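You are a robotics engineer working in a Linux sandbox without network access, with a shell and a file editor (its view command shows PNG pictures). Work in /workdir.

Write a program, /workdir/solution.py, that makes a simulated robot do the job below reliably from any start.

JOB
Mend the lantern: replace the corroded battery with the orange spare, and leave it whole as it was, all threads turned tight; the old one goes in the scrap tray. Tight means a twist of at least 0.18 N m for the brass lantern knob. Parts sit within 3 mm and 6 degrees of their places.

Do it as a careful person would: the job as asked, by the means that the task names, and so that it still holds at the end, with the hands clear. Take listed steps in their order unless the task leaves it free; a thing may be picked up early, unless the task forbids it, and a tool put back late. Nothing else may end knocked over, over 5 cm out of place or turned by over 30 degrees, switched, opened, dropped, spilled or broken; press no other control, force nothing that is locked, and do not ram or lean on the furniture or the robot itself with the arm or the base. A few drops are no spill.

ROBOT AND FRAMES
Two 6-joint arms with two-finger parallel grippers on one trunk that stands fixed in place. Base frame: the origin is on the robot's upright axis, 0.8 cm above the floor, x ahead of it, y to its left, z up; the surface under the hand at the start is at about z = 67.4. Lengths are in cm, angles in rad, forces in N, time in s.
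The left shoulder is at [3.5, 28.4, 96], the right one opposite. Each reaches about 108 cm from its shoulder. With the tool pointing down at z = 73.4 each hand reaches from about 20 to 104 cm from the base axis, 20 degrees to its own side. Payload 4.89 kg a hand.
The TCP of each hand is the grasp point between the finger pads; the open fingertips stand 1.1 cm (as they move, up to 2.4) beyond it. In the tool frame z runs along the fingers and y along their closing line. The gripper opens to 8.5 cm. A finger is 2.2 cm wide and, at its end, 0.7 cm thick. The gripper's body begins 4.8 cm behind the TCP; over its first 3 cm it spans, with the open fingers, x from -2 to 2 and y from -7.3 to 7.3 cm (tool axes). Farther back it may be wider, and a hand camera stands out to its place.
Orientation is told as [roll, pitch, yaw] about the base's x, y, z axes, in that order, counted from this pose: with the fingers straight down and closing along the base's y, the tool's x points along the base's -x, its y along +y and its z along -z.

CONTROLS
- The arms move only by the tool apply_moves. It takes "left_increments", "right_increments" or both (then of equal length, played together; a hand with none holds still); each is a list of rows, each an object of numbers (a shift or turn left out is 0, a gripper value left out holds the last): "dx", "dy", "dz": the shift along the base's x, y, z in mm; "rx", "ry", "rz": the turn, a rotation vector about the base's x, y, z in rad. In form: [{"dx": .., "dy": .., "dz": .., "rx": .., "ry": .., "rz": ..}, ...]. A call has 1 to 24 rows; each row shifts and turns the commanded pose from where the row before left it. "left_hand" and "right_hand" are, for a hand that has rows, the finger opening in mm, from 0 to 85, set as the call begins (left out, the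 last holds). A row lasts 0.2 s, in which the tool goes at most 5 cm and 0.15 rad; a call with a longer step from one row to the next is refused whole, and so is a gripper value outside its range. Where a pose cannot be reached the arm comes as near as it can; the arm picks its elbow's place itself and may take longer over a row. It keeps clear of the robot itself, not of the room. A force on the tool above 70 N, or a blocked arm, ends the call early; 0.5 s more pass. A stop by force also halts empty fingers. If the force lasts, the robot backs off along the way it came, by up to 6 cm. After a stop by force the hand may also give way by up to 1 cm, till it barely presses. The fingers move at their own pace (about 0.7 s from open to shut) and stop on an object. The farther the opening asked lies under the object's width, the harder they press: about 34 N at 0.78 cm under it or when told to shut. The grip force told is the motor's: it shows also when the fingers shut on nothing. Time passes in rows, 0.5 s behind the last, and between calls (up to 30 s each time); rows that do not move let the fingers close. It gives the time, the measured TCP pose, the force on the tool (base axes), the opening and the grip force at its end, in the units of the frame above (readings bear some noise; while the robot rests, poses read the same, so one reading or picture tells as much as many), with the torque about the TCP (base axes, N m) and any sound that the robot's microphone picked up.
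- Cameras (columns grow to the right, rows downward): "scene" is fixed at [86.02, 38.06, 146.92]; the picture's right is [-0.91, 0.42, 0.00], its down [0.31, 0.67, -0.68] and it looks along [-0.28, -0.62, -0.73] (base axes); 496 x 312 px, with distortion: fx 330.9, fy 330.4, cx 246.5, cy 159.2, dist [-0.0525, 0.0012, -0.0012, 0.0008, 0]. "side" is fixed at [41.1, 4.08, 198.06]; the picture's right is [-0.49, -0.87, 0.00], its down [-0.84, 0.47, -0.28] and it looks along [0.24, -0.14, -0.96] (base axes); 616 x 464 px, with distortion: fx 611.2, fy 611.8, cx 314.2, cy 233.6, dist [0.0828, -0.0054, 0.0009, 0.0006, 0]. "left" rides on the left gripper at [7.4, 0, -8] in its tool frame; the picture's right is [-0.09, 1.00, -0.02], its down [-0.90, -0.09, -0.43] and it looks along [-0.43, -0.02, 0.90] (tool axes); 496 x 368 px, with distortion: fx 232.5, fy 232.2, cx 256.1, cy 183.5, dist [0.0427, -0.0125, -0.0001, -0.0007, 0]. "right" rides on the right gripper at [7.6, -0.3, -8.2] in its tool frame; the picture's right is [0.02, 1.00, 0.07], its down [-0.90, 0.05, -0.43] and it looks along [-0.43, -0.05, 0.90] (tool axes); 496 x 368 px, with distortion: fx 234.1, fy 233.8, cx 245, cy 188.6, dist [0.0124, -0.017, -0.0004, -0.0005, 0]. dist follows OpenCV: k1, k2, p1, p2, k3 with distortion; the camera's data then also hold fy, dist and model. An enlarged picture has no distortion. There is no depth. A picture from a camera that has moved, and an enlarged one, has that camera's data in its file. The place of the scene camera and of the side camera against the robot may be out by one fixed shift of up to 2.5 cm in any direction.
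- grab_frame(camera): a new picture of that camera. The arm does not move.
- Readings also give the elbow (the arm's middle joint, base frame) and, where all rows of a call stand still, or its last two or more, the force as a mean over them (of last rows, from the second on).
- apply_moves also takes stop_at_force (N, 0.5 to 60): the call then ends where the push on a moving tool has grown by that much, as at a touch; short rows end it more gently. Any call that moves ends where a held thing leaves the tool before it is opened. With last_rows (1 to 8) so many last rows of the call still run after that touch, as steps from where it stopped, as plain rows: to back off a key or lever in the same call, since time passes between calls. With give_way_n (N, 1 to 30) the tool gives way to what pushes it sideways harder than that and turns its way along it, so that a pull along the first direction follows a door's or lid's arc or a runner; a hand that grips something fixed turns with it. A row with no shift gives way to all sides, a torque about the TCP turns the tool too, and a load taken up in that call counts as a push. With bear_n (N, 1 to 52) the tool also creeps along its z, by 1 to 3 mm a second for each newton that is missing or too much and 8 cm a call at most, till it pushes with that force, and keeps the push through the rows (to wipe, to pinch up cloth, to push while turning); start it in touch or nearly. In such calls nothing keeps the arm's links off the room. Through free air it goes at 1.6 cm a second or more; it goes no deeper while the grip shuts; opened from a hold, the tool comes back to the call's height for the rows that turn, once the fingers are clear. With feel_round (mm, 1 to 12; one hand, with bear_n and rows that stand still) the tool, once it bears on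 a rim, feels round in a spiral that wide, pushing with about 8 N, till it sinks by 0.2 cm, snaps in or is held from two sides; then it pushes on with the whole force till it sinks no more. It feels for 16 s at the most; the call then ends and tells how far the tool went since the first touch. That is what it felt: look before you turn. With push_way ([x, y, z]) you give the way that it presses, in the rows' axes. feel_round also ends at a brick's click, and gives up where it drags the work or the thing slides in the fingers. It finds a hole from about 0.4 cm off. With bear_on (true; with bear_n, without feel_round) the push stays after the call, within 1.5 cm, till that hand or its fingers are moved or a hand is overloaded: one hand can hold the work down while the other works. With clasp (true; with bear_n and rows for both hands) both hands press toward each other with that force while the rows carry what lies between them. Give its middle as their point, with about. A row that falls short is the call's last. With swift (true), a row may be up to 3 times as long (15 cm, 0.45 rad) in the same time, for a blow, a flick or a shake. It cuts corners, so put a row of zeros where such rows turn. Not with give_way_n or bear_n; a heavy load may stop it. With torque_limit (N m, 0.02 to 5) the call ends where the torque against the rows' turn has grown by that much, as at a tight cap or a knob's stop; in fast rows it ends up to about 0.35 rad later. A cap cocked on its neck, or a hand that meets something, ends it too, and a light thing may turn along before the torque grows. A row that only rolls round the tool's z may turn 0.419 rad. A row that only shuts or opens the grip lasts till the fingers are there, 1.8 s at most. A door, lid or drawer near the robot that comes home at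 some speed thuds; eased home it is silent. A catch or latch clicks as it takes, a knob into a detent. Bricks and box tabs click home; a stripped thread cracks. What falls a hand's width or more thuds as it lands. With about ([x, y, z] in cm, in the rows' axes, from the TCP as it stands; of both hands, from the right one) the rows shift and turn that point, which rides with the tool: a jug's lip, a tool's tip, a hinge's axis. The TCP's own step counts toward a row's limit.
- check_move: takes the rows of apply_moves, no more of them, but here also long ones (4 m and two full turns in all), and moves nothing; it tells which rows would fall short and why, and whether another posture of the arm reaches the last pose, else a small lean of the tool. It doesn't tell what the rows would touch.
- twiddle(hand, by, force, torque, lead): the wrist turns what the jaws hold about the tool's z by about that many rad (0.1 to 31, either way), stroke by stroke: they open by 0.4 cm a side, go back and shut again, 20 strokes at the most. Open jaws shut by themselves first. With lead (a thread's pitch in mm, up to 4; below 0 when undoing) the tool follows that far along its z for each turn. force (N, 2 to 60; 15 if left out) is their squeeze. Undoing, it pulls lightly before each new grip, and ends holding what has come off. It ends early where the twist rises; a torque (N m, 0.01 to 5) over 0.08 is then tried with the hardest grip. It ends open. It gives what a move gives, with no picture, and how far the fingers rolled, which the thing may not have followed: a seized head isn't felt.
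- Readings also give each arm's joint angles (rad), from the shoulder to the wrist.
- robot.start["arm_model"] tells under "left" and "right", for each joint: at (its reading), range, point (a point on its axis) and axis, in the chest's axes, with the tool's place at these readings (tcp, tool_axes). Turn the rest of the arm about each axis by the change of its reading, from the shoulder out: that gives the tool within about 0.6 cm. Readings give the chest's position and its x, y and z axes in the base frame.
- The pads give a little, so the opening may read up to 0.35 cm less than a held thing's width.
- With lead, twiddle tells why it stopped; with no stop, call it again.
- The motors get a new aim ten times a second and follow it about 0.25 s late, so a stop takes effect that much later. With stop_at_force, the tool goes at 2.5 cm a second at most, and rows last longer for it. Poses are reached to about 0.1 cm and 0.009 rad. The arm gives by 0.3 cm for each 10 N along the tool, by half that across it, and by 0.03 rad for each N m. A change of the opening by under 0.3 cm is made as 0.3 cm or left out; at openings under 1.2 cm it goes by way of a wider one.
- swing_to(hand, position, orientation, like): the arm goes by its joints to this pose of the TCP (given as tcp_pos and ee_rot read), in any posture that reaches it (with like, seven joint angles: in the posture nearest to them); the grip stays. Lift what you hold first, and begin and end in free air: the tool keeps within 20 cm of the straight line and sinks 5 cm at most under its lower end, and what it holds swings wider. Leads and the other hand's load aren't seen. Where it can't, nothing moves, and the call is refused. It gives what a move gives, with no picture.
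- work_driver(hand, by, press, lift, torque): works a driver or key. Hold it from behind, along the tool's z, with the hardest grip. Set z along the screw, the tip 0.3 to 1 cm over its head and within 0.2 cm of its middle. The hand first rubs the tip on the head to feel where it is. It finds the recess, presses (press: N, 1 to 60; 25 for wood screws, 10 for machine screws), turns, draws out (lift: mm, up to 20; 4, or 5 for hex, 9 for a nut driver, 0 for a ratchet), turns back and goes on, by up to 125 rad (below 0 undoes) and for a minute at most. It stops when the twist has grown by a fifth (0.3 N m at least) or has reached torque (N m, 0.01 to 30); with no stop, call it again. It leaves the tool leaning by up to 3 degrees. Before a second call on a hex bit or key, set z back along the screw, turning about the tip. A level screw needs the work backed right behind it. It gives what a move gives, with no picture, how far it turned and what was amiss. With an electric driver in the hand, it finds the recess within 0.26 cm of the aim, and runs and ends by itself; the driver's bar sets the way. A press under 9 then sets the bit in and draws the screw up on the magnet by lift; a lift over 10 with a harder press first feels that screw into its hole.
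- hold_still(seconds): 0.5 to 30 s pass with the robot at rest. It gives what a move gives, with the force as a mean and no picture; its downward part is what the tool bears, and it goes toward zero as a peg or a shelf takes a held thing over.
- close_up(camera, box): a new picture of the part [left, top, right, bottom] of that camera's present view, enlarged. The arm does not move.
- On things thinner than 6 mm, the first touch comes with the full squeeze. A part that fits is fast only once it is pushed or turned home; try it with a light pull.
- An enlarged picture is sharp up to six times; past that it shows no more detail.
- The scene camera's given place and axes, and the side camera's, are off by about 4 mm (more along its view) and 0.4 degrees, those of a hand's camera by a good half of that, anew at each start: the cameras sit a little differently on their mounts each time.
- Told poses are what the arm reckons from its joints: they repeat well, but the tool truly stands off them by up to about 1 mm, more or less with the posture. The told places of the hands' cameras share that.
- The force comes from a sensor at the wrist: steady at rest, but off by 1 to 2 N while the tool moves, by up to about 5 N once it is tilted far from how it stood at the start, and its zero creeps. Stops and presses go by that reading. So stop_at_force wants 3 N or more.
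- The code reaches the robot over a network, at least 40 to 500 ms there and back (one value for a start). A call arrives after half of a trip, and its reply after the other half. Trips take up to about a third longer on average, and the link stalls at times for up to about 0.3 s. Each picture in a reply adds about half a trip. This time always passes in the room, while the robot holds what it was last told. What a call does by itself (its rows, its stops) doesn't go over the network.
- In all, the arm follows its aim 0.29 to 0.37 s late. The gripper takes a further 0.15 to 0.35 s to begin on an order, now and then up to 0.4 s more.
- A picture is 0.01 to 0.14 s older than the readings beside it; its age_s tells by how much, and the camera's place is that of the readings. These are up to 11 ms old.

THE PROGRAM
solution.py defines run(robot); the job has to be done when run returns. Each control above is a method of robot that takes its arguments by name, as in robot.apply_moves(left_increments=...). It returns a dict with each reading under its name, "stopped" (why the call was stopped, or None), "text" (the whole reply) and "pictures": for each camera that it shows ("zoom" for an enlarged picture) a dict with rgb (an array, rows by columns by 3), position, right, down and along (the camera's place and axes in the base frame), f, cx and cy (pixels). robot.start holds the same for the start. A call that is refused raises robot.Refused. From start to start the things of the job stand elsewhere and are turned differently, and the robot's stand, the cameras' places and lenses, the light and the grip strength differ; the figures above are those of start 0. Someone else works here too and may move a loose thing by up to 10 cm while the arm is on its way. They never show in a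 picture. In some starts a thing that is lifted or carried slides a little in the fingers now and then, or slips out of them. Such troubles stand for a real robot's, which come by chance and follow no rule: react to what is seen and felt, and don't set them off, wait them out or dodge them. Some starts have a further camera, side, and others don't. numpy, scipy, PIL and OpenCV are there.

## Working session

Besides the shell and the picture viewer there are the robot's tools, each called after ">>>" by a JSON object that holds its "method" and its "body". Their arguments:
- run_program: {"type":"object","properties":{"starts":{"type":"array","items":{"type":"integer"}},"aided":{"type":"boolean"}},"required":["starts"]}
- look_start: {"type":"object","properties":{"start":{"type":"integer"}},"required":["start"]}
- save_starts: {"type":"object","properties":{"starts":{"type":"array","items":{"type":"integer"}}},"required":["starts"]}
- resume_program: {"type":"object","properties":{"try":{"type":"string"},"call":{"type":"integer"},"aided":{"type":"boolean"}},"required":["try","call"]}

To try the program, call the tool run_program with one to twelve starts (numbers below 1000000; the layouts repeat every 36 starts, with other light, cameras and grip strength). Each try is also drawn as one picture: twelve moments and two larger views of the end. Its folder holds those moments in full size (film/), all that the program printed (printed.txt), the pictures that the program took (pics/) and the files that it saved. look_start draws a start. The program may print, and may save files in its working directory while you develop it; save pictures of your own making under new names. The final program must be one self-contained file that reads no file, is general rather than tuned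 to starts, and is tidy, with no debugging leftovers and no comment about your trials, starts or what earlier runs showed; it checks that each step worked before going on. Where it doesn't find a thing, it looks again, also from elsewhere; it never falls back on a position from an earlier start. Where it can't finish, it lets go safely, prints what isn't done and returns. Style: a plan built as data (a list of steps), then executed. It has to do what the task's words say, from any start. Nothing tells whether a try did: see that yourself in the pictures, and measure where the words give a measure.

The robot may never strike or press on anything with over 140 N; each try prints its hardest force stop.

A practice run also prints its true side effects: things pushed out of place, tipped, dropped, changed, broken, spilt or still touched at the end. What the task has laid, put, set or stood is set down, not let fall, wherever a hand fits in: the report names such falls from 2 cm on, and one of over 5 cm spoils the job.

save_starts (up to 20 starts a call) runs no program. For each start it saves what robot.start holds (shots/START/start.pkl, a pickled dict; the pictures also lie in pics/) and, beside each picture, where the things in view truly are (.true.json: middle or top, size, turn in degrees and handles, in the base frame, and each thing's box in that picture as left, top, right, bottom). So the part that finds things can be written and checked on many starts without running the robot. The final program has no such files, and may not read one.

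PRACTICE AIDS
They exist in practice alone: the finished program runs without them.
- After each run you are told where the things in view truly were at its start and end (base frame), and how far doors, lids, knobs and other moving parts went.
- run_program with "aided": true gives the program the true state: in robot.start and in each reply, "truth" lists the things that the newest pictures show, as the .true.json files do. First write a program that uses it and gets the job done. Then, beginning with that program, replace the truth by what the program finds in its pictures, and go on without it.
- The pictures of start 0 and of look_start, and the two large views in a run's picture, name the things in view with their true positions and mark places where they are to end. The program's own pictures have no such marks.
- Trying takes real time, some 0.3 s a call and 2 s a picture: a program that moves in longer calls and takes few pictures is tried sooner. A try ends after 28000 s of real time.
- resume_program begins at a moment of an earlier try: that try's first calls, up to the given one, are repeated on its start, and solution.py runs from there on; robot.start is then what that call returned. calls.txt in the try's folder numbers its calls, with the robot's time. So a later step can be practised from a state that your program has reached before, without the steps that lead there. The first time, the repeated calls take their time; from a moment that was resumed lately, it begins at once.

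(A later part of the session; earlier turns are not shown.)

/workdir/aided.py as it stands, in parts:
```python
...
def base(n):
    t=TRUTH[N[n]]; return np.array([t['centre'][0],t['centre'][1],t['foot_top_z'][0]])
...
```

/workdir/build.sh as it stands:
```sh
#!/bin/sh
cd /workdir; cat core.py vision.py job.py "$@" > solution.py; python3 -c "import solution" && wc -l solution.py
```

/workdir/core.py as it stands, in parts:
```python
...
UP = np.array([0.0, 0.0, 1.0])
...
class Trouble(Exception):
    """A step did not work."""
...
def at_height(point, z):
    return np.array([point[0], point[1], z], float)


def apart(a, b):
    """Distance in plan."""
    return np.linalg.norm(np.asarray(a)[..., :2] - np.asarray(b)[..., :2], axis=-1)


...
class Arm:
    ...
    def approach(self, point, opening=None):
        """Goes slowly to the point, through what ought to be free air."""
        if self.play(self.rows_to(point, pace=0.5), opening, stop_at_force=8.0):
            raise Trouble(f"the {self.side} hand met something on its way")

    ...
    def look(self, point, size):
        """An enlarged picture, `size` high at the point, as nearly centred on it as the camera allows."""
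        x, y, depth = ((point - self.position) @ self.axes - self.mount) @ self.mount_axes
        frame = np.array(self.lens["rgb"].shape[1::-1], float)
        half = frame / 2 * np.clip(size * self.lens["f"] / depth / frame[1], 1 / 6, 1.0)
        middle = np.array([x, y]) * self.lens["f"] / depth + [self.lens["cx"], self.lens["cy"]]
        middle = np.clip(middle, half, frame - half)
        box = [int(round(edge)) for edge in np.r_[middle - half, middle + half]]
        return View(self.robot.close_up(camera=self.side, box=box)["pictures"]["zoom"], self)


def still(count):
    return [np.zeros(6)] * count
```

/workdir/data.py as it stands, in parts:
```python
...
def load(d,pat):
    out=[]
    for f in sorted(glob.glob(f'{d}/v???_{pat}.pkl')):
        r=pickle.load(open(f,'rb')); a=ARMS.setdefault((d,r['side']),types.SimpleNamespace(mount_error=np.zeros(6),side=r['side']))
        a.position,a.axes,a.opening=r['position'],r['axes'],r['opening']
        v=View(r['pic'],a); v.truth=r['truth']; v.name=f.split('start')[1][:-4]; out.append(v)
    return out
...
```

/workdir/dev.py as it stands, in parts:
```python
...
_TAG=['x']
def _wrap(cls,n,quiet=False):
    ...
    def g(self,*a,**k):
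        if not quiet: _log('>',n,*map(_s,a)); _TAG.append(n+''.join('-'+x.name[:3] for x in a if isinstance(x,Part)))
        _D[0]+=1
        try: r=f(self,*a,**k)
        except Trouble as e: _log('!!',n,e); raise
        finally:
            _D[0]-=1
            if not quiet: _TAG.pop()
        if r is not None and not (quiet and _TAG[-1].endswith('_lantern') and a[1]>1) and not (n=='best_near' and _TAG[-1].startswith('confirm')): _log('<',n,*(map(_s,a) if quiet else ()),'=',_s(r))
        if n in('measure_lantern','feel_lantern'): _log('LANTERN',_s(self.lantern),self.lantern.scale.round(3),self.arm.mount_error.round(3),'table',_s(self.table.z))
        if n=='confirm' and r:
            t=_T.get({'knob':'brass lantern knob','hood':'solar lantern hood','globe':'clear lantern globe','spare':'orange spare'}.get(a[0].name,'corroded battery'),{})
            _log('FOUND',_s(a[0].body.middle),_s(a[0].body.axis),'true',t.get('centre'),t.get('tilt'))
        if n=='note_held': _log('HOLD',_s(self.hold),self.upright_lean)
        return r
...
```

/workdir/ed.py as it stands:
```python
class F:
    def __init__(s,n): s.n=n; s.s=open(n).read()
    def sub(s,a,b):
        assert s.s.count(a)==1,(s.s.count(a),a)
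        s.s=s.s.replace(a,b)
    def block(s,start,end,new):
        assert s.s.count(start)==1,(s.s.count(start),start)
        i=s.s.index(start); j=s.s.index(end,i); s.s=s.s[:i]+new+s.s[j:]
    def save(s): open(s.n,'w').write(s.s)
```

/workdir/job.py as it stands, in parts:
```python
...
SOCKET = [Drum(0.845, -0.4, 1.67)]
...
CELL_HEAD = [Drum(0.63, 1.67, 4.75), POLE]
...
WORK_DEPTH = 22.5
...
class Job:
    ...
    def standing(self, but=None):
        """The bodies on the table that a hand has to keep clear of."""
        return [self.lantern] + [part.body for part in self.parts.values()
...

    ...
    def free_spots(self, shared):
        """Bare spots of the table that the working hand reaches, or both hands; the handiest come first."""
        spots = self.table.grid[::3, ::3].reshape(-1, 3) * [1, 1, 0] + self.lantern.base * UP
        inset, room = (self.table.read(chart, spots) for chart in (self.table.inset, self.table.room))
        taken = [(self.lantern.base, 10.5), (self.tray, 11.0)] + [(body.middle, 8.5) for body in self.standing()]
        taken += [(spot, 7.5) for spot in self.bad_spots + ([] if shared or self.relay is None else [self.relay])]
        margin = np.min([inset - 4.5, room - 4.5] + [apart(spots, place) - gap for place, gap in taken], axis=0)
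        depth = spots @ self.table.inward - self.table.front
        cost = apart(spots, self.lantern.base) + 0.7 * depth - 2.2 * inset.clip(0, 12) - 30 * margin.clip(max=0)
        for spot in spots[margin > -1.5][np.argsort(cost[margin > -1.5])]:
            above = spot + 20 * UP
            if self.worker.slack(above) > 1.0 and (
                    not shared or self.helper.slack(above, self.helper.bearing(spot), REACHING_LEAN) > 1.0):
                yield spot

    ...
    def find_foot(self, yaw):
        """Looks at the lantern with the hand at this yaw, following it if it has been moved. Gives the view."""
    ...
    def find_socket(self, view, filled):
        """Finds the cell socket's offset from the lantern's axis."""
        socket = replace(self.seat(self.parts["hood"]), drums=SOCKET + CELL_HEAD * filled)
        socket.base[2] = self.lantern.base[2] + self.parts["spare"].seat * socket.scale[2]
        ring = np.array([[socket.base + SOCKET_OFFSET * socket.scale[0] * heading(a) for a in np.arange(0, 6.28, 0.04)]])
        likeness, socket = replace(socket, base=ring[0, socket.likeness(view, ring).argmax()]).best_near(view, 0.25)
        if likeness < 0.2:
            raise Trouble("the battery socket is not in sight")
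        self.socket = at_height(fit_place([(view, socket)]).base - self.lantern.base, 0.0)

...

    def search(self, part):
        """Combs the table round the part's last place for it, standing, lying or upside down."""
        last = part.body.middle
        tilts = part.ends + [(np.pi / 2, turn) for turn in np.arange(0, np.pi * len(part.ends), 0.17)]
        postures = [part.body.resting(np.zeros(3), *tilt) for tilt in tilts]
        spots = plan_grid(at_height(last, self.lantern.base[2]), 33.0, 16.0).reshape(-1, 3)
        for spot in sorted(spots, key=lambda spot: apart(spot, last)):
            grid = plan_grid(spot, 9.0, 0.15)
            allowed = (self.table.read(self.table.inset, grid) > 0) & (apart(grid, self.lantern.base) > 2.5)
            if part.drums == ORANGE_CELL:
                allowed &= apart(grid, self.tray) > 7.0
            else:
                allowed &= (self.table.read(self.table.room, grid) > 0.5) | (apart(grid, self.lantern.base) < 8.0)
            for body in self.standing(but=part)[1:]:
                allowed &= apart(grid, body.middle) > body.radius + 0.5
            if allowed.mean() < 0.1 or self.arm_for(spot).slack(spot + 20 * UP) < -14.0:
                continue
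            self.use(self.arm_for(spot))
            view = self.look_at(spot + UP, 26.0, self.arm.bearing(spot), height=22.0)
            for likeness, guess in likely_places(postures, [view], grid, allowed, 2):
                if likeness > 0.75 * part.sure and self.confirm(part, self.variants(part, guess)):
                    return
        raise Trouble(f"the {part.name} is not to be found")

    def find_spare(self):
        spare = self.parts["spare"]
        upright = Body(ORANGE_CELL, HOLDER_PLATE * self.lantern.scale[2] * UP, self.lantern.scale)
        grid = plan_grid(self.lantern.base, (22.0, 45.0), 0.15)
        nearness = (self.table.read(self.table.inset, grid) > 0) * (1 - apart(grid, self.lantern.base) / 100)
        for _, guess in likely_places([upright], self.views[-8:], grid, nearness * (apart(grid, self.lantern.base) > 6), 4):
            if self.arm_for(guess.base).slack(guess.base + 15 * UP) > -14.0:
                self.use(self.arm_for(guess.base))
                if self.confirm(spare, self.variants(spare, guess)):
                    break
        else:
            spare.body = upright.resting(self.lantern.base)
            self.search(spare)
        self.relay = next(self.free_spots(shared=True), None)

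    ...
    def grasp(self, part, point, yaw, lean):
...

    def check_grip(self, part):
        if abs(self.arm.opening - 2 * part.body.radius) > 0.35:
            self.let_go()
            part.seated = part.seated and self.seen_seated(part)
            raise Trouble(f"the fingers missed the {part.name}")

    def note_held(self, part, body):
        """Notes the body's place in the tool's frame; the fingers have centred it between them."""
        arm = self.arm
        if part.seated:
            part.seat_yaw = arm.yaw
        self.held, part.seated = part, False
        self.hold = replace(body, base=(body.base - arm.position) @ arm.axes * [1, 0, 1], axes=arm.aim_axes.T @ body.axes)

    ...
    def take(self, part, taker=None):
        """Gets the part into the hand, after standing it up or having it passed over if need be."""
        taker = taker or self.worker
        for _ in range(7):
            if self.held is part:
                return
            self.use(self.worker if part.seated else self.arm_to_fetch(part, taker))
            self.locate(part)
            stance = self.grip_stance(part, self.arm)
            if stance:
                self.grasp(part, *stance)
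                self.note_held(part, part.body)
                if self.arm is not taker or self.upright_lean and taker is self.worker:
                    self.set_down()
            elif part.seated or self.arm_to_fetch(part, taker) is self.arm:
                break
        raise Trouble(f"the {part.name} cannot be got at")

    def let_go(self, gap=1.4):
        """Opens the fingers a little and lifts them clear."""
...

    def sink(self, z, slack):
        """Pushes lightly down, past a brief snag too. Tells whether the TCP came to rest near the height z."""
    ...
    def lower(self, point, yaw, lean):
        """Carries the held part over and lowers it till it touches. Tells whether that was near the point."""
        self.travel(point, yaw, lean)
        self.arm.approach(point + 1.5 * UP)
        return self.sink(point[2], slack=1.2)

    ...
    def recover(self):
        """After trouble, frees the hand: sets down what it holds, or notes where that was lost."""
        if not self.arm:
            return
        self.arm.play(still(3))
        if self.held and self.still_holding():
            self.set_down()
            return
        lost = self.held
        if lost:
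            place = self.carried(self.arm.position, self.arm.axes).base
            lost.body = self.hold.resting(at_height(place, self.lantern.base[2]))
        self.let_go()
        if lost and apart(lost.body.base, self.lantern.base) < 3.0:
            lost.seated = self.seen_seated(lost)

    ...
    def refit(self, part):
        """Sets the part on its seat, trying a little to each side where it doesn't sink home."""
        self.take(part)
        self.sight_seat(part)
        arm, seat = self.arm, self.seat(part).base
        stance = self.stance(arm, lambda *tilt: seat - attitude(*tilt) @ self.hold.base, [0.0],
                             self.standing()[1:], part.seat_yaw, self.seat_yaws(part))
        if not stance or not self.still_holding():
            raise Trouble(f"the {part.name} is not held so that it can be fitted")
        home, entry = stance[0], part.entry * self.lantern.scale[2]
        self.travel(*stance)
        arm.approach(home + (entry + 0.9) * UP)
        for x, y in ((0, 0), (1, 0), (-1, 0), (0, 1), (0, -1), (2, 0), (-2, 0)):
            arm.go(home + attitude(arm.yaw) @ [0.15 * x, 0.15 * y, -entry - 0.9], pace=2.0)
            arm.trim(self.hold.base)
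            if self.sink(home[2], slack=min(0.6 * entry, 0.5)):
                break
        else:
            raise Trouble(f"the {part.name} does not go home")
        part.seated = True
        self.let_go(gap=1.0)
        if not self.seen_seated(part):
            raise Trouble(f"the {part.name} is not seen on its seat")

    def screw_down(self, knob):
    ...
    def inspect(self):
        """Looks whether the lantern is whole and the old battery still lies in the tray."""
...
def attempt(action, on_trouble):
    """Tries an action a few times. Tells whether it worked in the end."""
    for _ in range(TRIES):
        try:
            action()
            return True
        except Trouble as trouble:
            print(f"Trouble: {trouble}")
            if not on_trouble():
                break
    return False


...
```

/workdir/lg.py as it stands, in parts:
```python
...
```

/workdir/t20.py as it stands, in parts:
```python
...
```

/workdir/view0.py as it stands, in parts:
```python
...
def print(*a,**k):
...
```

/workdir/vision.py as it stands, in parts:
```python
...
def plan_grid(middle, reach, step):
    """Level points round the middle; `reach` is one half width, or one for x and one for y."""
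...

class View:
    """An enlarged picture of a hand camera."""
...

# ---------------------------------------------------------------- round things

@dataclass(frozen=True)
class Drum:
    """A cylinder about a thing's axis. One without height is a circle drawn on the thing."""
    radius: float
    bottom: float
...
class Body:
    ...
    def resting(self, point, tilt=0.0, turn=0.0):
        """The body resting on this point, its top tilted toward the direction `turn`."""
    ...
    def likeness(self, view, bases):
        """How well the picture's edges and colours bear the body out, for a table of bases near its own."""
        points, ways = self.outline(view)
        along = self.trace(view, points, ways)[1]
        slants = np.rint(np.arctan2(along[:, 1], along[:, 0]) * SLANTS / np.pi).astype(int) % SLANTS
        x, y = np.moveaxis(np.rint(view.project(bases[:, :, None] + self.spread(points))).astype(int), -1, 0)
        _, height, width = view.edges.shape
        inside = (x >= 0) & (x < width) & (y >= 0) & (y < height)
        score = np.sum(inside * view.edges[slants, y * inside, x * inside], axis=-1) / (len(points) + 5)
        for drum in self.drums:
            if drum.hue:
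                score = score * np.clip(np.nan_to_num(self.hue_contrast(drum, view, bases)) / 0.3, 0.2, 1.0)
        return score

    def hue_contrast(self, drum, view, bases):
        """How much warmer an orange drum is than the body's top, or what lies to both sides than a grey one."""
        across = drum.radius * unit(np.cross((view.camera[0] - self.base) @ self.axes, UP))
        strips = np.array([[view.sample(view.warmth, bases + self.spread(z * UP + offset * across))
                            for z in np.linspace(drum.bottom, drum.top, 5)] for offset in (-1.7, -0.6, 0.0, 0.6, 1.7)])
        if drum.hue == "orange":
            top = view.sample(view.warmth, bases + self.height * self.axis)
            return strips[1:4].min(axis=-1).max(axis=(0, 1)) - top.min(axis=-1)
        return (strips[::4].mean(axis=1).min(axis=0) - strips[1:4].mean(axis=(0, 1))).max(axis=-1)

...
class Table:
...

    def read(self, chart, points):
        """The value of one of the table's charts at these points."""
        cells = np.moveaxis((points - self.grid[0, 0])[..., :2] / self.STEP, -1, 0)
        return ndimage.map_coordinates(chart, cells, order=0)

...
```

View /workdir/v/a.png

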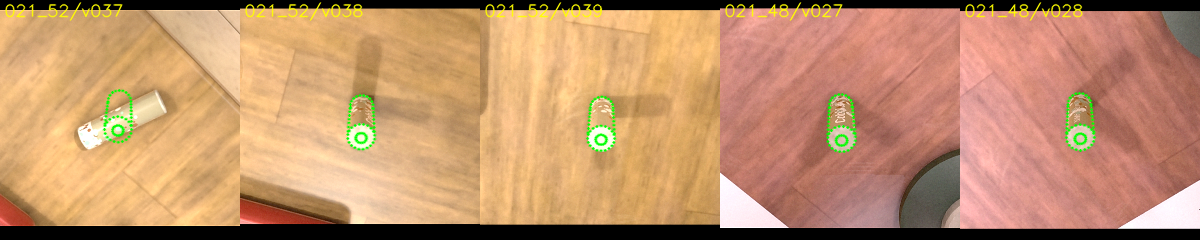

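```bash
cd /workdir && cat > e1.py <<'EOF'
from ed import F
v=F('vision.py')
v.sub("strips[1:4].mean(axis=(0, 1))).max(axis=-1)","strips[1:4].mean(axis=0).min(axis=0)).max(axis=-1)")
v.sub('''    def read(self, chart, points):''','''    def depth(self, points):
        """How far the points lie behind the front edge."""
        return points @ self.inward - self.front

    def read(self, chart, points):''')
v.save()
j=F('job.py')
j.sub("drums=SOCKET + CELL_HEAD * filled)","drums=SOCKET + CELL_HEAD if filled else SOCKET)")
j.sub('''        depth = spots @ self.table.inward - self.table.front
        cost = apart(spots, self.lantern.base) + 0.7 * depth - 2.2 * inset.clip(0, 12) - 30 * margin.clip(max=0)
''','''        cost = apart(spots, self.lantern.base) + 0.7 * self.table.depth(spots)
        cost -= 2.2 * inset.clip(0, 12) + 30 * margin.clip(max=0)
''')
j.block('''    def search(self, part):''','''            if allowed.mean() < 0.1''','''    def hiding_places(self, part, grid, doubt):
        """The grid's points at which the part may be: within `doubt` of its last place, or where the table was bare."""
        table = self.table
        allowed = (table.read(table.room, grid) > 0.5) & (table.depth(grid) < WORK_DEPTH + 9.0)
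        allowed |= (apart(grid, part.body.middle) < doubt) | (apart(grid, self.lantern.base) < 8.0)
        allowed &= (table.read(table.inset, grid) > 0) & (apart(grid, self.lantern.base) > 2.5)
        for body in self.standing(but=part)[1:]:
            allowed &= apart(grid, body.middle) > body.radius + 0.5
        return allowed & (apart(grid, self.tray) > 6.0) if part.is_cell else allowed

    def search(self, part, doubt=11.0):
        """Combs the table round the part's last place for it, standing, lying or upside down."""
        last = part.body.middle
        tilts = part.ends + [(np.pi / 2, turn) for turn in np.arange(0, np.pi * len(part.ends), 0.17)]
        postures = [part.body.resting(np.zeros(3), *tilt) for tilt in tilts]
        spots = plan_grid(at_height(last, self.lantern.base[2]), 33.0, 16.0).reshape(-1, 3)
        for spot in sorted(spots, key=lambda spot: apart(spot, last)):
            grid = plan_grid(spot, 9.0, 0.15)
            allowed = self.hiding_places(part, grid, doubt)
''')
j.sub("self.search(spare)","self.search(spare, doubt=45.0)")
j.block('''    def check_grip(self, part):''','''    def note_held''','''    def check_grip(self, part):
        """Fingers that shut on nothing at a seat show it to be empty, unless the lantern has just been moved."""
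        excess, place = self.arm.opening - 2 * part.body.radius, self.lantern.base
        if abs(excess) > 0.35:
            self.let_go()
            if part.seated and excess < 0:
                self.find_foot(self.arm.yaw)
                part.seated = apart(place, self.lantern.base) > 1.0
            raise Trouble(f"the fingers missed the {part.name}")

''')
j.sub('''        self.arm.approach(point + 1.5 * UP)
        return self.sink(point[2], slack=1.2)''','''        slack = self.held.grip if self.bad_spots else 1.2
        self.arm.approach(point + (slack + 0.3) * UP)
        return self.sink(point[2], slack)''')
j.sub("if lost and apart(lost.body.base, self.lantern.base) < 3.0:","if lost and self.arm is self.worker and apart(lost.body.base, self.lantern.base) < 10.0:")
j.save()
EOF
python3 e1.py; python3 t20.py; ./build.sh dev.py; grep -h -B3 "seen_seated = " runs/02[01]_*/log.txt | grep -A1 "0.25 = " | grep -B1 "seen_seated" | grep best_near | awk '{print $6}' | cut -c2-5 | sort | uniq -c | head -12 | tr '\n' ' '
```

```text
021_52/v037_confirm-old [ 76.6 -34.   69.6] 0.06 nohue 0.10 hue 0.17
021_52/v038_confirm-old [ 92.7 -27.5  71.2] 0.22 nohue 0.36 hue 0.18
021_52/v039_confirm-old [ 92.7 -27.5  71.2] 0.38 nohue 0.41 hue 0.28
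021_48/v027_confirm-old [81.5 -0.4 75. ] 0.45 nohue 0.45 hue 0.37
021_48/v028_confirm-old [81.5 -0.4 75. ] 0.40 nohue 0.40 hue 0.36
1461 solution.py
      1 0.14       1 0.19       4 0.20       2 0.22       1 0.23       1 0.24       3 0.25       2 0.26       3 0.28       1 0.29       6 0.31       4 0.32 
```

```bash
cd /workdir && cat > e1.py <<'EOF'
from ed import F
v=F('vision.py')
v.sub("score = score * np.clip(np.nan_to_num(self.hue_contrast(drum, view, bases)) / 0.3, 0.2, 1.0)",
      "score *= np.clip(np.nan_to_num(self.hue_contrast(drum, view, bases)) / CLEAR_HUE[drum.hue], 0.2, 1.0)")
v.sub('''# ---------------------------------------------------------------- round things

''','''# ---------------------------------------------------------------- round things

CLEAR_HUE = {"orange": 0.3, "grey": 0.2}


''')
v.save()
c=F('core.py')
c.sub('''        return View(self.robot.close_up(camera=self.side, box=box)["pictures"]["zoom"], self)
''','''        try:
            return View(self.robot.close_up(camera=self.side, box=box)["pictures"]["zoom"], self)
        except self.robot.Refused as refusal:
            raise Trouble(f"a picture was refused: {refusal}") from refusal
''')
c.save()
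j=F('job.py')
j.sub('''            raise Trouble(f"the {part.name} is not seen on its seat")
''','''            self.grasp(part, *stance)
            self.let_go(gap=1.0)
''')
j.sub('''"""Sets the part on its seat, trying a little to each side where it doesn't sink home."""''',
'''"""Sets the part on its seat, trying a little to each side where it doesn't sink home.

        If it isn't seen there afterwards, the fingers feel for it.
        """''')
j.sub("        except Trouble as trouble:","        except (Trouble, ValueError) as trouble:")
j.save()
d=F('dev.py')
d.sub("not (n=='best_near' and _TAG[-1].startswith('confirm'))","not (n=='best_near' and _TAG[-1].startswith('confirm') and any(t.startswith('search') for t in _TAG))")
d.save()
EOF
python3 e1.py; ./build.sh dev.py; cat > marg.py <<'EOF'
import sys,re,glob,collections,numpy as np
M=collections.defaultdict(list)
for pat in sys.argv[1:]:
  for d in glob.glob('runs/%s_*'%pat):
    L=[l.strip() for l in open(d+'/log.txt')]; top=''; s=d.split('start')[1]
    raw=open(d+'/log.txt').read().split('\n')
    for i,l in enumerate(L):
        if raw[i].startswith('>'): top=l.split()[1]
        val=lambda l: float(re.search(r'\((-?[\d.]+),',l).group(1))
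        if l.startswith('likely') and top=='survey': M['survey lantern(.27)'].append((val(l),s))
        if l.startswith('< find_foot'): M['foot(.28)'].append((val(L[i-1]),s))
        if l.startswith('< sight_tray = True'): M['tray area(2.5)'].append((float(L[i-1].split(',')[-1][:-1]),s))
        if l.startswith('< sight_tray = False'): M['-empty tray'].append((-float(L[i-1].split(',')[-1][:-1]),s))
        if l.startswith('< sight_knob'):
            M['knob seated(.33)'].append((val(l),s))
            if top=='screw_down' and raw[i].startswith(' <'): M['-gap(.3)'].append((-float(l.split(',')[-1][:-1]),s))
        if l.startswith('> confirm'): name=l.split()[2]
        if l.startswith('> seen_seated'): sn=l.split()[2]
        if l.startswith('< confirm = True') and 'best_near' in L[i-1] and 'best_near' not in L[i-3]: M['confirm '+name].append((round((val(L[i-1])+val(L[i-2]))/2,2),s))
        if l.startswith('< seen_seated') and top=='refit' and sn!='knob': M['seated '+sn].append((val(L[i-1]),s))
        if ' 0.20 = ' in l and top=='inspect': M['inspect(.35)'].append((val(l),s))
        if ' 0.10 = ' in l: M['calib(.35)'].append((val(l),s))
for k,v in sorted(M.items()): print(k,len(v),' '.join('%s@%s'%x for x in sorted(v)[:4]),'med',np.median([x[0] for x in v]))
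EOF
python3 marg.py 019 020 021
```

```text
1471 solution.py
-empty tray 33 -1.62@42 -1.56@18 -1.25@44 -1.25@44 med 0.0
-gap(.3) 21 -0.06@12 -0.06@18 -0.06@3 -0.06@5 med 0.0
calib(.35) 130 0.49@37 0.5@11 0.51@55 0.52@11 med 0.58
confirm globe 13 0.25@18 0.26@9 0.28@12 0.28@17 med 0.3
confirm hood 13 0.46@18 0.49@0 0.49@11 0.49@9 med 0.51
confirm knob 13 0.42@7 0.46@9 0.48@11 0.48@18 med 0.51
confirm old 1 0.42@2 med 0.42
confirm spare 21 0.29@2 0.3@2 0.33@9 0.34@18 med 0.41
foot(.28) 421 0.31@37 0.34@2 0.35@41 0.35@54 med 0.49
inspect(.35) 18 0.46@12 0.47@41 0.48@9 0.49@37 med 0.515
knob seated(.33) 106 0.36@42 0.4@42 0.41@42 0.42@42 med 0.51
seated globe 18 0.19@41 0.2@17 0.2@18 0.2@37 med 0.25
seated hood 18 0.42@11 0.42@7 0.45@12 0.46@42 med 0.47
seated spare 18 0.22@41 0.26@3 0.28@47 0.31@0 med 0.325
survey lantern(.27) 26 0.38@18 0.41@10 0.43@52 0.44@54 med 0.495
tray area(2.5) 40 4.38@41 4.44@51 4.56@51 4.94@41 med 7.029999999999999
```

```bash
cd /workdir && cat > yw.py <<'EOF'
import pickle,glob,sys
for d in sys.argv[1:]:
  last=None
  for f in sorted(glob.glob('/workdir/runs/%s/v*.pkl'%d))[9:]:
    T=pickle.load(open(f,'rb'))['truth']
    s=[int(T[n]['yaw']) for n in('cast lantern foot','clear lantern globe','solar lantern hood')]+T['cast lantern foot']['centre'][:2]
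    if s!=last: print(f.split('/')[-1][:4],*s,end='; ')
    last=s
  print()
EOF
python3 yw.py 020_start17 021_start42; n=$(grep -n "^> refit hood" runs/020_start17/log.txt | head -1 | cut -d: -f1); python3 lg.py 020_start17 $((n+10)) $((n+45)) | cut -c1-100 | grep -v "best_near"
```

```text
v009 -71 -71 -71 79.2 26.1; v017 -69 -69 -69 79.2 26.1; v018 -69 -69 -77 79.2 26.1; v019 -69 -36 -77 79.2 26.1; v029 -69 -68 -77 79.2 26.1; v033 -69 -68 -69 79.2 26.1; v034 -69 -68 -70 79.2 26.1; v038 -69 -68 -70 79.1 26.1; v040 -75 -74 -72 79.2 26.1; v042 -78 -76 -68 79.3 26.0; v043 -76 -75 -65 79.3 26.0; v045 -82 -81 -66 79.4 25.7; 
v009 -133 -133 -133 81.0 6.0; v017 -129 -129 -129 81.0 6.0; v018 -129 -129 -142 81.0 6.0; v019 -129 -139 -142 81.0 6.0; v029 -129 -133 -142 81.0 6.0; v033 -129 -133 -130 81.0 6.0; v038 -129 -133 -130 80.9 6.0; v040 -144 -147 -143 80.9 6.0; v042 -144 -148 -143 80.7 6.1; 
282 < confirm = True
284 > grasp hood [83.82 15.19 73.25] -0.17 0.00
285 .150 l [83.73 15.17 85.18] [0.002 -0.171] F [0.8 0.8 0.2] T -0.02 w 8.51
286 .151 l [83.79 15.25 75.34] [0.003 -0.171] F [1.1 -0.1 0.4] T 0.0 w 7.12
287 .152 l [83.81 15.24 73.17] [0.002 -0.171] F [0.8 -0.3 0.3] T -0.01 w 7.12
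288 .153 l [83.81 15.24 73.19] [0.002 -0.171] F [0.7 -0.1 0.7] T -0.01 w 5.28
289 > note_held hood B[83.82 15.19 70.49]
290 HOLD B[-0.02 -0. 2.7 ][ 0. 0. -1.] -0.0
292 .154 l [79.17 26.12 85.4] [0.005 -0.04] F [0.7 -0.5 0.0] T 0.0 w 5.28
295 .156 l [79.18 26.11 85.38] [0.005 -0.04] F [0.8 -0.5 0.1] T 0.0 w 5.28
296 .157 l [79.19 26.12 84.55] [0.005 -0.04] F [0.5 -0.1 -0.1] T 0.01 w 5.28
297 .158 l [79.19 26.12 84.57] [0.005 -0.04] F [0.3 -0.1 -0.1] T 0.01 w 5.28
298 > sink 80.44
299 .159 l [79.25 26.1 80.41] [0.005 -0.04] F [0.4 0.1 1.0] T 0.01 w 5.28 ST force
300 < sink = True
301 .160 l [79.19 26.13 85.08] [-0.004 -0.04] F [0.0 -0.1 0.0] T -0.01 w 6.24
302 > seen_seated hood
304 .161 l [79.19 26.12 85.07] [-0.004 -0.04] F [0.1 -0.3 -0.1] T -0.02 w 8.51
308 < seen_seated = True
309 > refit knob
310 > take knob
```

>>> {"method": "run_program", "body": {"starts": [72,74,76,78,79,80,82,85,87,88,89,91], "aided": true}}

```text
start 72: the program ran to its end; ended at 585 s after 263 calls; force stops 0; side effects: none; picture: runs/022_start72/film.png
truly, at the start (base frame, cm): cast lantern foot middle [84.7, -15.0, 72.9], turned -37.0 degrees; clear lantern globe middle [84.7, -15.0, 72.2], turned -37.0 degrees; solar lantern hood middle [84.7, -15.0, 76.1], turned -37.0 degrees; orange spare middle [79.1, 9.1, 71.0], turned 138.0 degrees; brass lantern knob middle [84.7, -15.0, 78.1], turned 175.0 degrees; corroded battery middle [83.7, -14.2, 72.5], turned -37.0 degrees; scrap top [80.3, -36.1, 67.8], turned -107.0 degrees; scrap tray middle [80.3, -36.1, 68.5], turned -107.0 degrees; battery tester middle [89.3, -49.2, 68.8], turned -85.0 degrees; tester jaw middle [91.1, -51.9, 69.7], slid to 0.0 (shut 0.9, open 0.0); tachometer button middle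 [97.0, -37.1, 70.2], slid to -0.0 (shut 0.0, open 0.2); spare cell holder middle [80.9, 8.6, 68.7], turned -120.0 degrees; optical tachometer middle [98.1, -37.1, 68.8], turned -87.0 degrees
truly, at the end (base frame, cm): cast lantern foot middle [84.6, -15.0, 72.9], turned -36.0 degrees; clear lantern globe middle [84.7, -15.1, 72.2], turned -36.0 degrees; solar lantern hood middle [84.7, -15.0, 76.1], turned -38.0 degrees; orange spare middle [83.6, -14.3, 72.5], turned 75.0 degrees; brass lantern knob middle [84.6, -15.0, 78.1], turned 82.0 degrees; corroded battery middle [79.9, -35.7, 68.4], turned 52.0 degrees; scrap top [80.3, -36.1, 67.8], turned -107.0 degrees
truly, parts that move: tester jaw slides from 9 (shut) to 0 (open) mm: 0 at the start, 0 to 0 on the way, 0 at the end; tachometer button slides from 0 (shut) to 2 (open) mm: -0 at the start, -0 to -0 on the way, -0 at the end
The knob is tightened to 0.37 N m.
The lantern is mended.

start 74: the program ran to its end; ended at 680 s after 278 calls; force stops 0; side effects: none; picture: runs/022_start74/film.png
truly, at the start (base frame, cm): cast lantern foot middle [81.4, 5.7, 75.9], turned -87.0 degrees; clear lantern globe middle [81.4, 5.7, 75.2], turned -87.0 degrees; solar lantern hood middle [81.4, 5.7, 78.9], turned -87.0 degrees; orange spare middle [87.8, 23.3, 74.1], turned -80.0 degrees; brass lantern knob middle [81.4, 5.7, 80.8], turned -87.0 degrees; corroded battery middle [81.4, 7.0, 75.5], turned -87.0 degrees; scrap top [88.9, -26.4, 71.1], turned -97.0 degrees
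truly, at the end (base frame, cm): cast lantern foot middle [81.5, 5.9, 75.9], turned -89.0 degrees; clear lantern globe middle [81.5, 6.0, 75.2], turned -90.0 degrees; solar lantern hood middle [81.5, 6.0, 78.9], turned -89.0 degrees; orange spare middle [81.4, 7.2, 75.5], turned -165.0 degrees; brass lantern knob middle [81.5, 5.9, 80.8], turned 79.0 degrees; corroded battery middle [89.4, -26.8, 71.7], turned 69.0 degrees; scrap top [88.9, -26.4, 71.1], turned -97.0 degrees
truly, parts that move: light meter power button slides from 0 (shut) to 2 (open) mm: -0 at the start, -0 to -0 on the way, -0 at the end; tachometer button slides from 0 (shut) to 2 (open) mm: -0 at the start, -0 to -0 on the way, -0 at the end; copper pickup ring turns from -20 (shut) to 20 (open) degrees: 0.7 at the start, 0.7 to 0.7 on the way, 0.7 at the end; tester jaw slides from 8 (shut) to 0 (open) mm: 0 at the start, 0 to 0 on the way, 0 at the end
The knob is tightened to 0.37 N m.
The lantern is mended.

start 76: the program ran to its end; ended at 572 s after 252 calls; force stops 0; side effects: none; picture: runs/022_start76/film.png
truly, at the start (base frame, cm): cast lantern foot middle [92.3, 20.8, 69.0], turned -15.0 degrees; clear lantern globe middle [92.3, 20.8, 68.3], turned -15.0 degrees; solar lantern hood middle [92.3, 20.8, 71.8], turned -15.0 degrees; orange spare middle [90.0, 37.9, 67.2], turned 27.0 degrees; brass lantern knob middle [92.3, 20.8, 73.8], turned 91.0 degrees; corroded battery middle [91.1, 21.2, 68.6], turned -15.0 degrees; scrap top [95.0, 2.0, 64.3], turned -77.0 degrees
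truly, at the end (base frame, cm): cast lantern foot middle [92.2, 20.7, 69.0], turned -13.0 degrees; clear lantern globe middle [92.2, 20.8, 68.3], turned -13.0 degrees; solar lantern hood middle [92.2, 20.7, 71.8], turned -13.0 degrees; orange spare middle [90.9, 20.9, 68.6], turned 9.0 degrees; brass lantern knob middle [92.2, 20.7, 73.6], turned 129.0 degrees; corroded battery middle [95.3, 2.0, 64.9], turned 51.0 degrees; scrap top [95.0, 2.0, 64.3], turned -77.0 degrees
truly, parts that move: tachometer button slides from 0 (shut) to 2 (open) mm: -0 at the start, -0 to -0 on the way, -0 at the end; copper pickup ring turns from -20 (shut) to 20 (open) degrees: -0 at the start, -0 to -0 on the way, -0 at the end; pickup leads turns from -4 (shut) to 30 (open) degrees: 0 at the start, 0 to 0 on the way, 0 at the end; tester jaw slides from 9 (shut) to 0 (open) mm: 0 at the start, 0 to 0 on the way, 0 at the end
The knob is tightened to 0.34 N m.
The lantern is mended.

start 78: the program ran to its end; ended at 135 s after 77 calls; force stops 0; side effects: none; picture: runs/022_start78/film.png
truly, at the start (base frame, cm): cast lantern foot middle [89.4, -8.5, 76.8], turned -104.0 degrees; clear lantern globe middle [89.4, -8.5, 76.1], turned -104.0 degrees; solar lantern hood middle [89.4, -8.5, 79.9], turned -104.0 degrees; orange spare middle [83.7, 14.2, 74.9], turned 27.0 degrees; brass lantern knob middle [89.4, -8.5, 82.0], turned 93.0 degrees; corroded battery middle [89.7, -7.3, 76.4], turned -104.0 degrees; scrap top [83.4, -22.8, 71.8], turned -98.0 degrees; spare cell holder middle [85.4, 14.5, 72.7], turned -111.0 degrees
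truly, at the end (base frame, cm): cast lantern foot middle [89.4, -8.5, 76.8], turned -104.0 degrees; clear lantern globe middle [89.4, -8.5, 76.1], turned -104.0 degrees; solar lantern hood middle [89.4, -8.5, 79.9], turned -104.0 degrees; orange spare middle [83.7, 14.2, 74.9], turned 27.0 degrees; brass lantern knob middle [89.4, -8.5, 82.0], turned 93.0 degrees; corroded battery middle [89.7, -7.3, 76.4], turned -104.0 degrees; scrap top [83.4, -22.8, 71.8], turned -98.0 degrees
truly, parts that move: pickup leads turns from -4 (shut) to 30 (open) degrees: 0.1 at the start, 0.1 to 0.1 on the way, 0.1 at the end; copper pickup ring turns from -20 (shut) to 20 (open) degrees: -0 at the start, -0 to -0 on the way, -0 at the end; tachometer button slides from 0 (shut) to 2 (open) mm: -0 at the start, -0 to -0 on the way, -0 at the end
Trouble: the lantern is not in sight
Trouble: the lantern is not in sight
Trouble: the lantern is not in sight
Trouble: the lantern is not in sight
Not done: measure the lantern; bring the lantern within reach; feel the lantern's height; find the spare; unscrew the knob; put the knob aside; put the hood aside; put the globe aside; lay the old battery in the scrap tray; put the spare in; put the globe back; put the hood back; set the knob on the rod; screw the knob tight; stand the lantern where it was; look the work over; take the hands away.

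start 79: the program ran to its end; ended at 626 s after 269 calls; force stops 0; side effects: none; picture: runs/022_start79/film.png
truly, at the start (base frame, cm): cast lantern foot middle [83.0, -8.9, 72.1], turned -63.0 degrees; clear lantern globe middle [83.0, -8.9, 71.5], turned -63.0 degrees; solar lantern hood middle [83.0, -8.9, 75.0], turned -63.0 degrees; orange spare middle [86.3, 13.8, 70.4], turned 77.0 degrees; brass lantern knob middle [83.0, -8.9, 76.9], turned -41.0 degrees; corroded battery middle [82.5, -7.8, 71.8], turned -63.0 degrees; scrap top [82.5, -36.3, 67.6], turned -69.0 degrees; spare cell holder middle [86.8, 15.4, 68.3], turned -108.0 degrees
truly, at the end (base frame, cm): cast lantern foot middle [83.1, -8.9, 72.1], turned -63.0 degrees; clear lantern globe middle [83.0, -8.9, 71.5], turned -63.0 degrees; solar lantern hood middle [83.1, -8.9, 75.0], turned -63.0 degrees; orange spare middle [82.5, -7.8, 71.8], turned -13.0 degrees; brass lantern knob middle [83.1, -8.9, 76.8], turned -60.0 degrees; corroded battery middle [83.1, -36.1, 68.2], turned -122.0 degrees; scrap top [82.5, -36.3, 67.6], turned -69.0 degrees
truly, parts that move: pickup leads turns from -4 (shut) to 30 (open) degrees: 0.6 at the start, 0.6 to 0.6 on the way, 0.6 at the end; copper pickup ring turns from -20 (shut) to 20 (open) degrees: 0.6 at the start, 0.6 to 0.6 on the way, 0.6 at the end; tachometer button slides from 0 (shut) to 2 (open) mm: -0 at the start, -0 to -0 on the way, -0 at the end; light meter power button slides from 0 (shut) to 2 (open) mm: -0 at the start, -0 to -0 on the way, -0 at the end; flashlight button slides from 0 (shut) to 2 (open) mm: -0 at the start, -0 to -0 on the way, -0 at the end; tester jaw slides from 9 (shut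) to 0 (open) mm: 0 at the start, 0 to 0 on the way, 0 at the end
The knob is tightened to 0.36 N m.
The lantern is mended.

start 80: the program ran to its end; ended at 598 s after 255 calls; force stops 0; side effects: none; picture: runs/022_start80/film.png
truly, at the start (base frame, cm): cast lantern foot middle [86.2, 6.5, 73.3], turned -85.0 degrees; clear lantern globe middle [86.2, 6.5, 72.6], turned -85.0 degrees; solar lantern hood middle [86.2, 6.5, 76.3], turned -85.0 degrees; orange spare middle [82.0, 30.7, 71.4], turned 147.0 degrees; brass lantern knob middle [86.2, 6.5, 78.3], turned -85.0 degrees; corroded battery middle [86.1, 7.7, 72.8], turned -85.0 degrees; scrap top [88.2, -9.0, 68.3], turned -94.0 degrees; spare cell holder middle [83.9, 32.2, 69.2], turned -93.0 degrees
truly, at the end (base frame, cm): cast lantern foot middle [86.3, 6.6, 73.3], turned -90.0 degrees; clear lantern globe middle [86.3, 6.7, 72.5], turned -89.0 degrees; solar lantern hood middle [86.3, 6.7, 76.3], turned -83.0 degrees; orange spare middle [86.2, 7.8, 72.8], turned 56.0 degrees; brass lantern knob middle [86.3, 6.6, 78.3], turned -91.0 degrees; corroded battery middle [88.3, -9.2, 68.9], turned 43.0 degrees; scrap top [88.2, -9.0, 68.3], turned -94.0 degrees
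truly, parts that move: tachometer button slides from 0 (shut) to 2 (open) mm: -0 at the start, -0 to -0 on the way, -0 at the end; pickup leads turns from -4 (shut) to 30 (open) degrees: -1.3 at the start, -1.3 to -1.3 on the way, -1.3 at the end; copper pickup ring turns from -20 (shut) to 20 (open) degrees: -2.8 at the start, -2.8 to -2.8 on the way, -2.8 at the end; light meter power button slides from 0 (shut) to 2 (open) mm: -0 at the start, -0 to -0 on the way, -0 at the end; tester jaw slides from 8 (shut) to 0 (open) mm: 0 at the start, 0 to 0 on the way, 0 at the end
The knob is tightened to 0.37 N m.
The lantern is mended.

start 82: the program ran to its end; ended at 676 s after 263 calls; force stops 0; side effects: none; picture: runs/022_start82/film.png
truly, at the start (base frame, cm): cast lantern foot middle [81.1, 29.9, 72.6], turned -135.0 degrees; clear lantern globe middle [81.1, 29.9, 71.9], turned -135.0 degrees; solar lantern hood middle [81.1, 29.9, 75.4], turned -135.0 degrees; orange spare middle [80.5, 42.8, 70.8], turned -113.0 degrees; brass lantern knob middle [81.1, 29.9, 77.4], turned -19.0 degrees; corroded battery middle [81.9, 30.7, 72.2], turned -135.0 degrees; scrap top [88.3, 4.9, 67.9], turned -114.0 degrees; scrap tray middle [88.3, 4.9, 68.6], turned -114.0 degrees
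truly, at the end (base frame, cm): cast lantern foot middle [81.1, 30.0, 72.6], turned -136.0 degrees; clear lantern globe middle [81.1, 30.0, 71.9], turned -137.0 degrees; solar lantern hood middle [81.2, 30.0, 75.4], turned -138.0 degrees; orange spare middle [82.0, 30.8, 72.2], turned 100.0 degrees; brass lantern knob middle [81.1, 30.0, 77.3], turned -32.0 degrees; corroded battery middle [88.6, 4.6, 68.5], turned 27.0 degrees; scrap top [88.3, 4.9, 67.9], turned -114.0 degrees; spare cell holder middle [79.5, 44.1, 68.7], turned -111.0 degrees
truly, parts that move: light meter power button slides from 0 (shut) to 2 (open) mm: -0 at the start, -0 to -0 on the way, -0 at the end; copper pickup ring turns from -20 (shut) to 20 (open) degrees: -2.6 at the start, -2.6 to -2.6 on the way, -2.6 at the end; flashlight button slides from 0 (shut) to 2 (open) mm: -0 at the start, -0 to -0 on the way, -0 at the end; tachometer button slides from 0 (shut) to 2 (open) mm: -0 at the start, -0 to -0 on the way, -0 at the end; tester jaw slides from 8 (shut) to 0 (open) mm: 0 at the start, 0 to 0 on the way, 0 at the end
The knob is tightened to 0.34 N m.
The lantern is mended.

start 85: the program ran to its end; ended at 669 s after 277 calls; force stops 0; side effects: none; picture: runs/022_start85/film.png
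truly, at the start (base frame, cm): cast lantern foot middle [75.9, 13.1, 72.6], turned -59.0 degrees; clear lantern globe middle [75.9, 13.1, 71.9], turned -59.0 degrees; solar lantern hood middle [75.9, 13.1, 75.6], turned -59.0 degrees; orange spare middle [80.0, 34.4, 70.8], turned 163.0 degrees; brass lantern knob middle [75.9, 13.1, 77.6], turned 115.0 degrees; corroded battery middle [75.3, 14.1, 72.2], turned -59.0 degrees; scrap top [89.5, -3.7, 67.7], turned -64.0 degrees; spare cell holder middle [78.5, 36.7, 68.5], turned -102.0 degrees; light meter power button middle [90.4, 45.6, 69.5], slid to -0.0 (shut 0.0, open 0.2); light meter middle [92.3, 48.0, 68.9], turned -38.0 degrees; flashlight button middle [91.7, 61.3, 70.2], slid to -0.0 (shut 0.0, open 0.2); red flashlight middle [90.5, 60.7, 69.0], turned 25.0 degrees
truly, at the end (base frame, cm): cast lantern foot middle [76.3, 13.4, 72.6], turned -52.0 degrees; clear lantern globe middle [76.3, 13.5, 71.9], turned -52.0 degrees; solar lantern hood middle [76.3, 13.5, 75.6], turned -53.0 degrees; orange spare middle [75.5, 14.4, 72.2], turned 106.0 degrees; brass lantern knob middle [76.3, 13.4, 77.5], turned -159.0 degrees; corroded battery middle [90.1, -3.1, 68.4], turned -47.0 degrees; scrap top [89.5, -3.7, 67.7], turned -64.0 degrees; spare cell holder middle [78.5, 36.7, 68.5], turned -102.0 degrees
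truly, parts that move: light meter power button slides from 0 (shut) to 2 (open) mm: -0 at the start, -0 to -0 on the way, -0 at the end; flashlight button slides from 0 (shut) to 2 (open) mm: -0 at the start, -0 to -0 on the way, -0 at the end; tachometer button slides from 0 (shut) to 2 (open) mm: -0 at the start, -0 to -0 on the way, -0 at the end; copper pickup ring turns from -20 (shut) to 20 (open) degrees: 0 at the start, 0 to 0 on the way, 0 at the end; tester jaw slides from 8 (shut) to 0 (open) mm: 0 at the start, 0 to 0 on the way, 0 at the end
Trouble: stopped in row 3 (right hand): the held thing left the tool; the commanded pose is now the measured one
The knob is tightened to 0.34 N m.
The lantern is mended.

start 87: the program ran to its end; ended at 819 s after 304 calls; force stops 0; side effects: none; picture: runs/022_start87/film.png
truly, at the start (base frame, cm): cast lantern foot middle [80.2, 7.4, 75.8], turned -74.0 degrees; clear lantern globe middle [80.2, 7.4, 75.1], turned -74.0 degrees; solar lantern hood middle [80.2, 7.4, 78.7], turned -74.0 degrees; orange spare middle [84.2, 21.2, 74.0], turned -43.0 degrees; brass lantern knob middle [80.2, 7.4, 80.6], turned -74.0 degrees; corroded battery middle [79.8, 8.5, 75.4], turned -74.0 degrees; scrap top [95.1, -20.8, 71.0], turned -106.0 degrees
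truly, at the end (base frame, cm): cast lantern foot middle [80.4, 7.5, 75.8], turned -73.0 degrees; clear lantern globe middle [80.3, 7.5, 75.1], turned -76.0 degrees; solar lantern hood middle [80.3, 7.5, 78.7], turned -75.0 degrees; orange spare middle [80.0, 8.6, 75.4], turned -111.0 degrees; brass lantern knob middle [80.4, 7.5, 80.6], turned 172.0 degrees; corroded battery middle [95.7, -19.6, 71.7], turned -116.0 degrees; scrap top [95.2, -20.8, 71.0], turned -106.0 degrees
truly, parts that move: light meter power button slides from 0 (shut) to 2 (open) mm: -0 at the start, -0 to -0 on the way, -0 at the end; tachometer button slides from 0 (shut) to 2 (open) mm: -0 at the start, -0 to -0 on the way, -0 at the end; copper pickup ring turns from -20 (shut) to 20 (open) degrees: -0 at the start, -0 to -0 on the way, -0 at the end; tester jaw slides from 8 (shut) to 0 (open) mm: 0 at the start, 0 to 0 on the way, 0 at the end
Trouble: stopped in row 3 (right hand): the held thing left the tool; the commanded pose is now the measured one
The knob is tightened to 0.37 N m.
The lantern is mended.

start 88: the program ran to its end; ended at 645 s after 266 calls; force stops 0; side effects: none; picture: runs/022_start88/film.png
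truly, at the start (base frame, cm): cast lantern foot middle [86.5, -9.1, 74.0], turned -117.0 degrees; clear lantern globe middle [86.5, -9.1, 73.3], turned -117.0 degrees; solar lantern hood middle [86.5, -9.1, 76.9], turned -117.0 degrees; orange spare middle [93.1, 10.6, 72.3], turned -93.0 degrees; brass lantern knob middle [86.5, -9.1, 78.8], turned 120.0 degrees; corroded battery middle [87.0, -8.0, 73.6], turned -117.0 degrees; scrap top [88.1, -40.3, 69.4], turned -97.0 degrees; scrap tray middle [88.1, -40.3, 70.1], turned -97.0 degrees
truly, at the end (base frame, cm): cast lantern foot middle [86.4, -9.3, 74.0], turned -115.0 degrees; clear lantern globe middle [86.4, -9.3, 73.3], turned -115.0 degrees; solar lantern hood middle [86.4, -9.2, 76.9], turned -115.0 degrees; orange spare middle [86.9, -8.2, 73.6], turned 89.0 degrees; brass lantern knob middle [86.4, -9.3, 78.7], turned -8.0 degrees; corroded battery middle [87.8, -39.9, 70.0], turned 50.0 degrees; scrap top [88.1, -40.3, 69.4], turned -97.0 degrees
truly, parts that move: light meter power button slides from 0 (shut) to 2 (open) mm: -0 at the start, -0 to -0 on the way, -0 at the end; tachometer button slides from 0 (shut) to 2 (open) mm: -0 at the start, -0 to -0 on the way, -0 at the end; copper pickup ring turns from -20 (shut) to 20 (open) degrees: -0.5 at the start, -0.5 to -0.5 on the way, -0.5 at the end; tester jaw slides from 9 (shut) to 0 (open) mm: 0 at the start, 0 to 0 on the way, 0 at the end
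The knob is tightened to 0.36 N m.
The lantern is mended.

start 89: the program ran to its end; ended at 560 s after 240 calls; force stops 0; side effects: none; picture: runs/022_start89/film.png
truly, at the start (base frame, cm): cast lantern foot middle [79.2, 26.1, 75.7], turned -71.0 degrees; clear lantern globe middle [79.2, 26.1, 75.0], turned -71.0 degrees; solar lantern hood middle [79.2, 26.1, 78.7], turned -71.0 degrees; orange spare middle [70.4, 44.0, 73.9], turned -107.0 degrees; brass lantern knob middle [79.2, 26.1, 80.8], turned -92.0 degrees; corroded battery middle [78.8, 27.3, 75.3], turned -71.0 degrees; scrap top [81.6, -3.5, 70.9], turned -60.0 degrees; spare cell holder middle [69.8, 45.6, 71.7], turned -67.0 degrees; scrap tray middle [81.6, -3.5, 71.6], turned -60.0 degrees
truly, at the end (base frame, cm): cast lantern foot middle [79.1, 26.3, 75.7], turned -70.0 degrees; clear lantern globe middle [79.1, 26.3, 75.0], turned -70.0 degrees; solar lantern hood middle [79.1, 26.2, 78.7], turned -77.0 degrees; orange spare middle [78.6, 27.4, 75.3], turned 159.0 degrees; brass lantern knob middle [79.1, 26.3, 80.6], turned 62.0 degrees; corroded battery middle [81.9, -3.5, 71.5], turned -136.0 degrees; scrap top [81.6, -3.6, 70.9], turned -60.0 degrees; spare cell holder middle [69.8, 45.6, 71.7], turned -67.0 degrees
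truly, parts that move: tachometer button slides from 0 (shut) to 2 (open) mm: -0 at the start, -0 to -0 on the way, -0 at the end; copper pickup ring turns from -20 (shut) to 20 (open) degrees: -0 at the start, -0 to -0 on the way, -0 at the end; tester jaw slides from 9 (shut) to 0 (open) mm: 0 at the start, 0 to 0 on the way, 0 at the end
The knob is tightened to 0.39 N m.
The lantern is mended.

start 91: the program ran to its end; ended at 861 s after 326 calls; force stops 0; side effects: none; picture: runs/022_start91/film.png
truly, at the start (base frame, cm): cast lantern foot middle [89.3, 17.5, 68.8], turned -135.0 degrees; clear lantern globe middle [89.3, 17.5, 68.1], turned -135.0 degrees; solar lantern hood middle [89.3, 17.5, 71.6], turned -135.0 degrees; orange spare middle [78.9, 40.8, 67.1], turned -105.0 degrees; brass lantern knob middle [89.3, 17.5, 73.5], turned 26.0 degrees; scrap top [87.8, -4.6, 64.2], turned -97.0 degrees; spare cell holder middle [78.7, 42.5, 65.0], turned -82.0 degrees
truly, at the end (base frame, cm): cast lantern foot middle [89.4, 17.5, 68.8], turned -131.0 degrees; clear lantern globe middle [89.4, 17.5, 68.1], turned -126.0 degrees; solar lantern hood middle [89.3, 17.5, 71.6], turned -132.0 degrees; orange spare middle [90.2, 18.5, 68.4], turned 114.0 degrees; brass lantern knob middle [89.4, 17.5, 73.4], turned 121.0 degrees; corroded battery middle [87.8, -4.4, 64.9], turned 46.0 degrees; scrap top [87.8, -4.6, 64.2], turned -97.0 degrees; spare cell holder middle [78.7, 42.5, 65.0], turned -82.0 degrees
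truly, parts that move: tachometer button slides from 0 (shut) to 2 (open) mm: -0 at the start, -0 to -0 on the way, -0 at the end; copper pickup ring turns from -20 (shut) to 20 (open) degrees: -0.6 at the start, -0.6 to -0.6 on the way, -0.6 at the end; tester jaw slides from 8 (shut) to 0 (open) mm: 0 at the start, 0 to 0 on the way, 0 at the end; light meter power button slides from 0 (shut) to 2 (open) mm: -0 at the start, -0 to -0 on the way, -0 at the end; flashlight button slides from 0 (shut) to 2 (open) mm: -0 at the start, -0 to -0 on the way, -0 at the end; compass needle turns from 0 (shut) to 360 (open) degrees: -0 at the start, -0 to -0 on the way, -0 at the end
Trouble: stopped in row 7 (left hand): the held thing left the tool; the commanded pose is now the measured one
Trouble: stopped in row 13 (left hand): the held thing left the tool; the commanded pose is now the measured one
The knob is tightened to 0.37 N m.
The lantern is mended.
```

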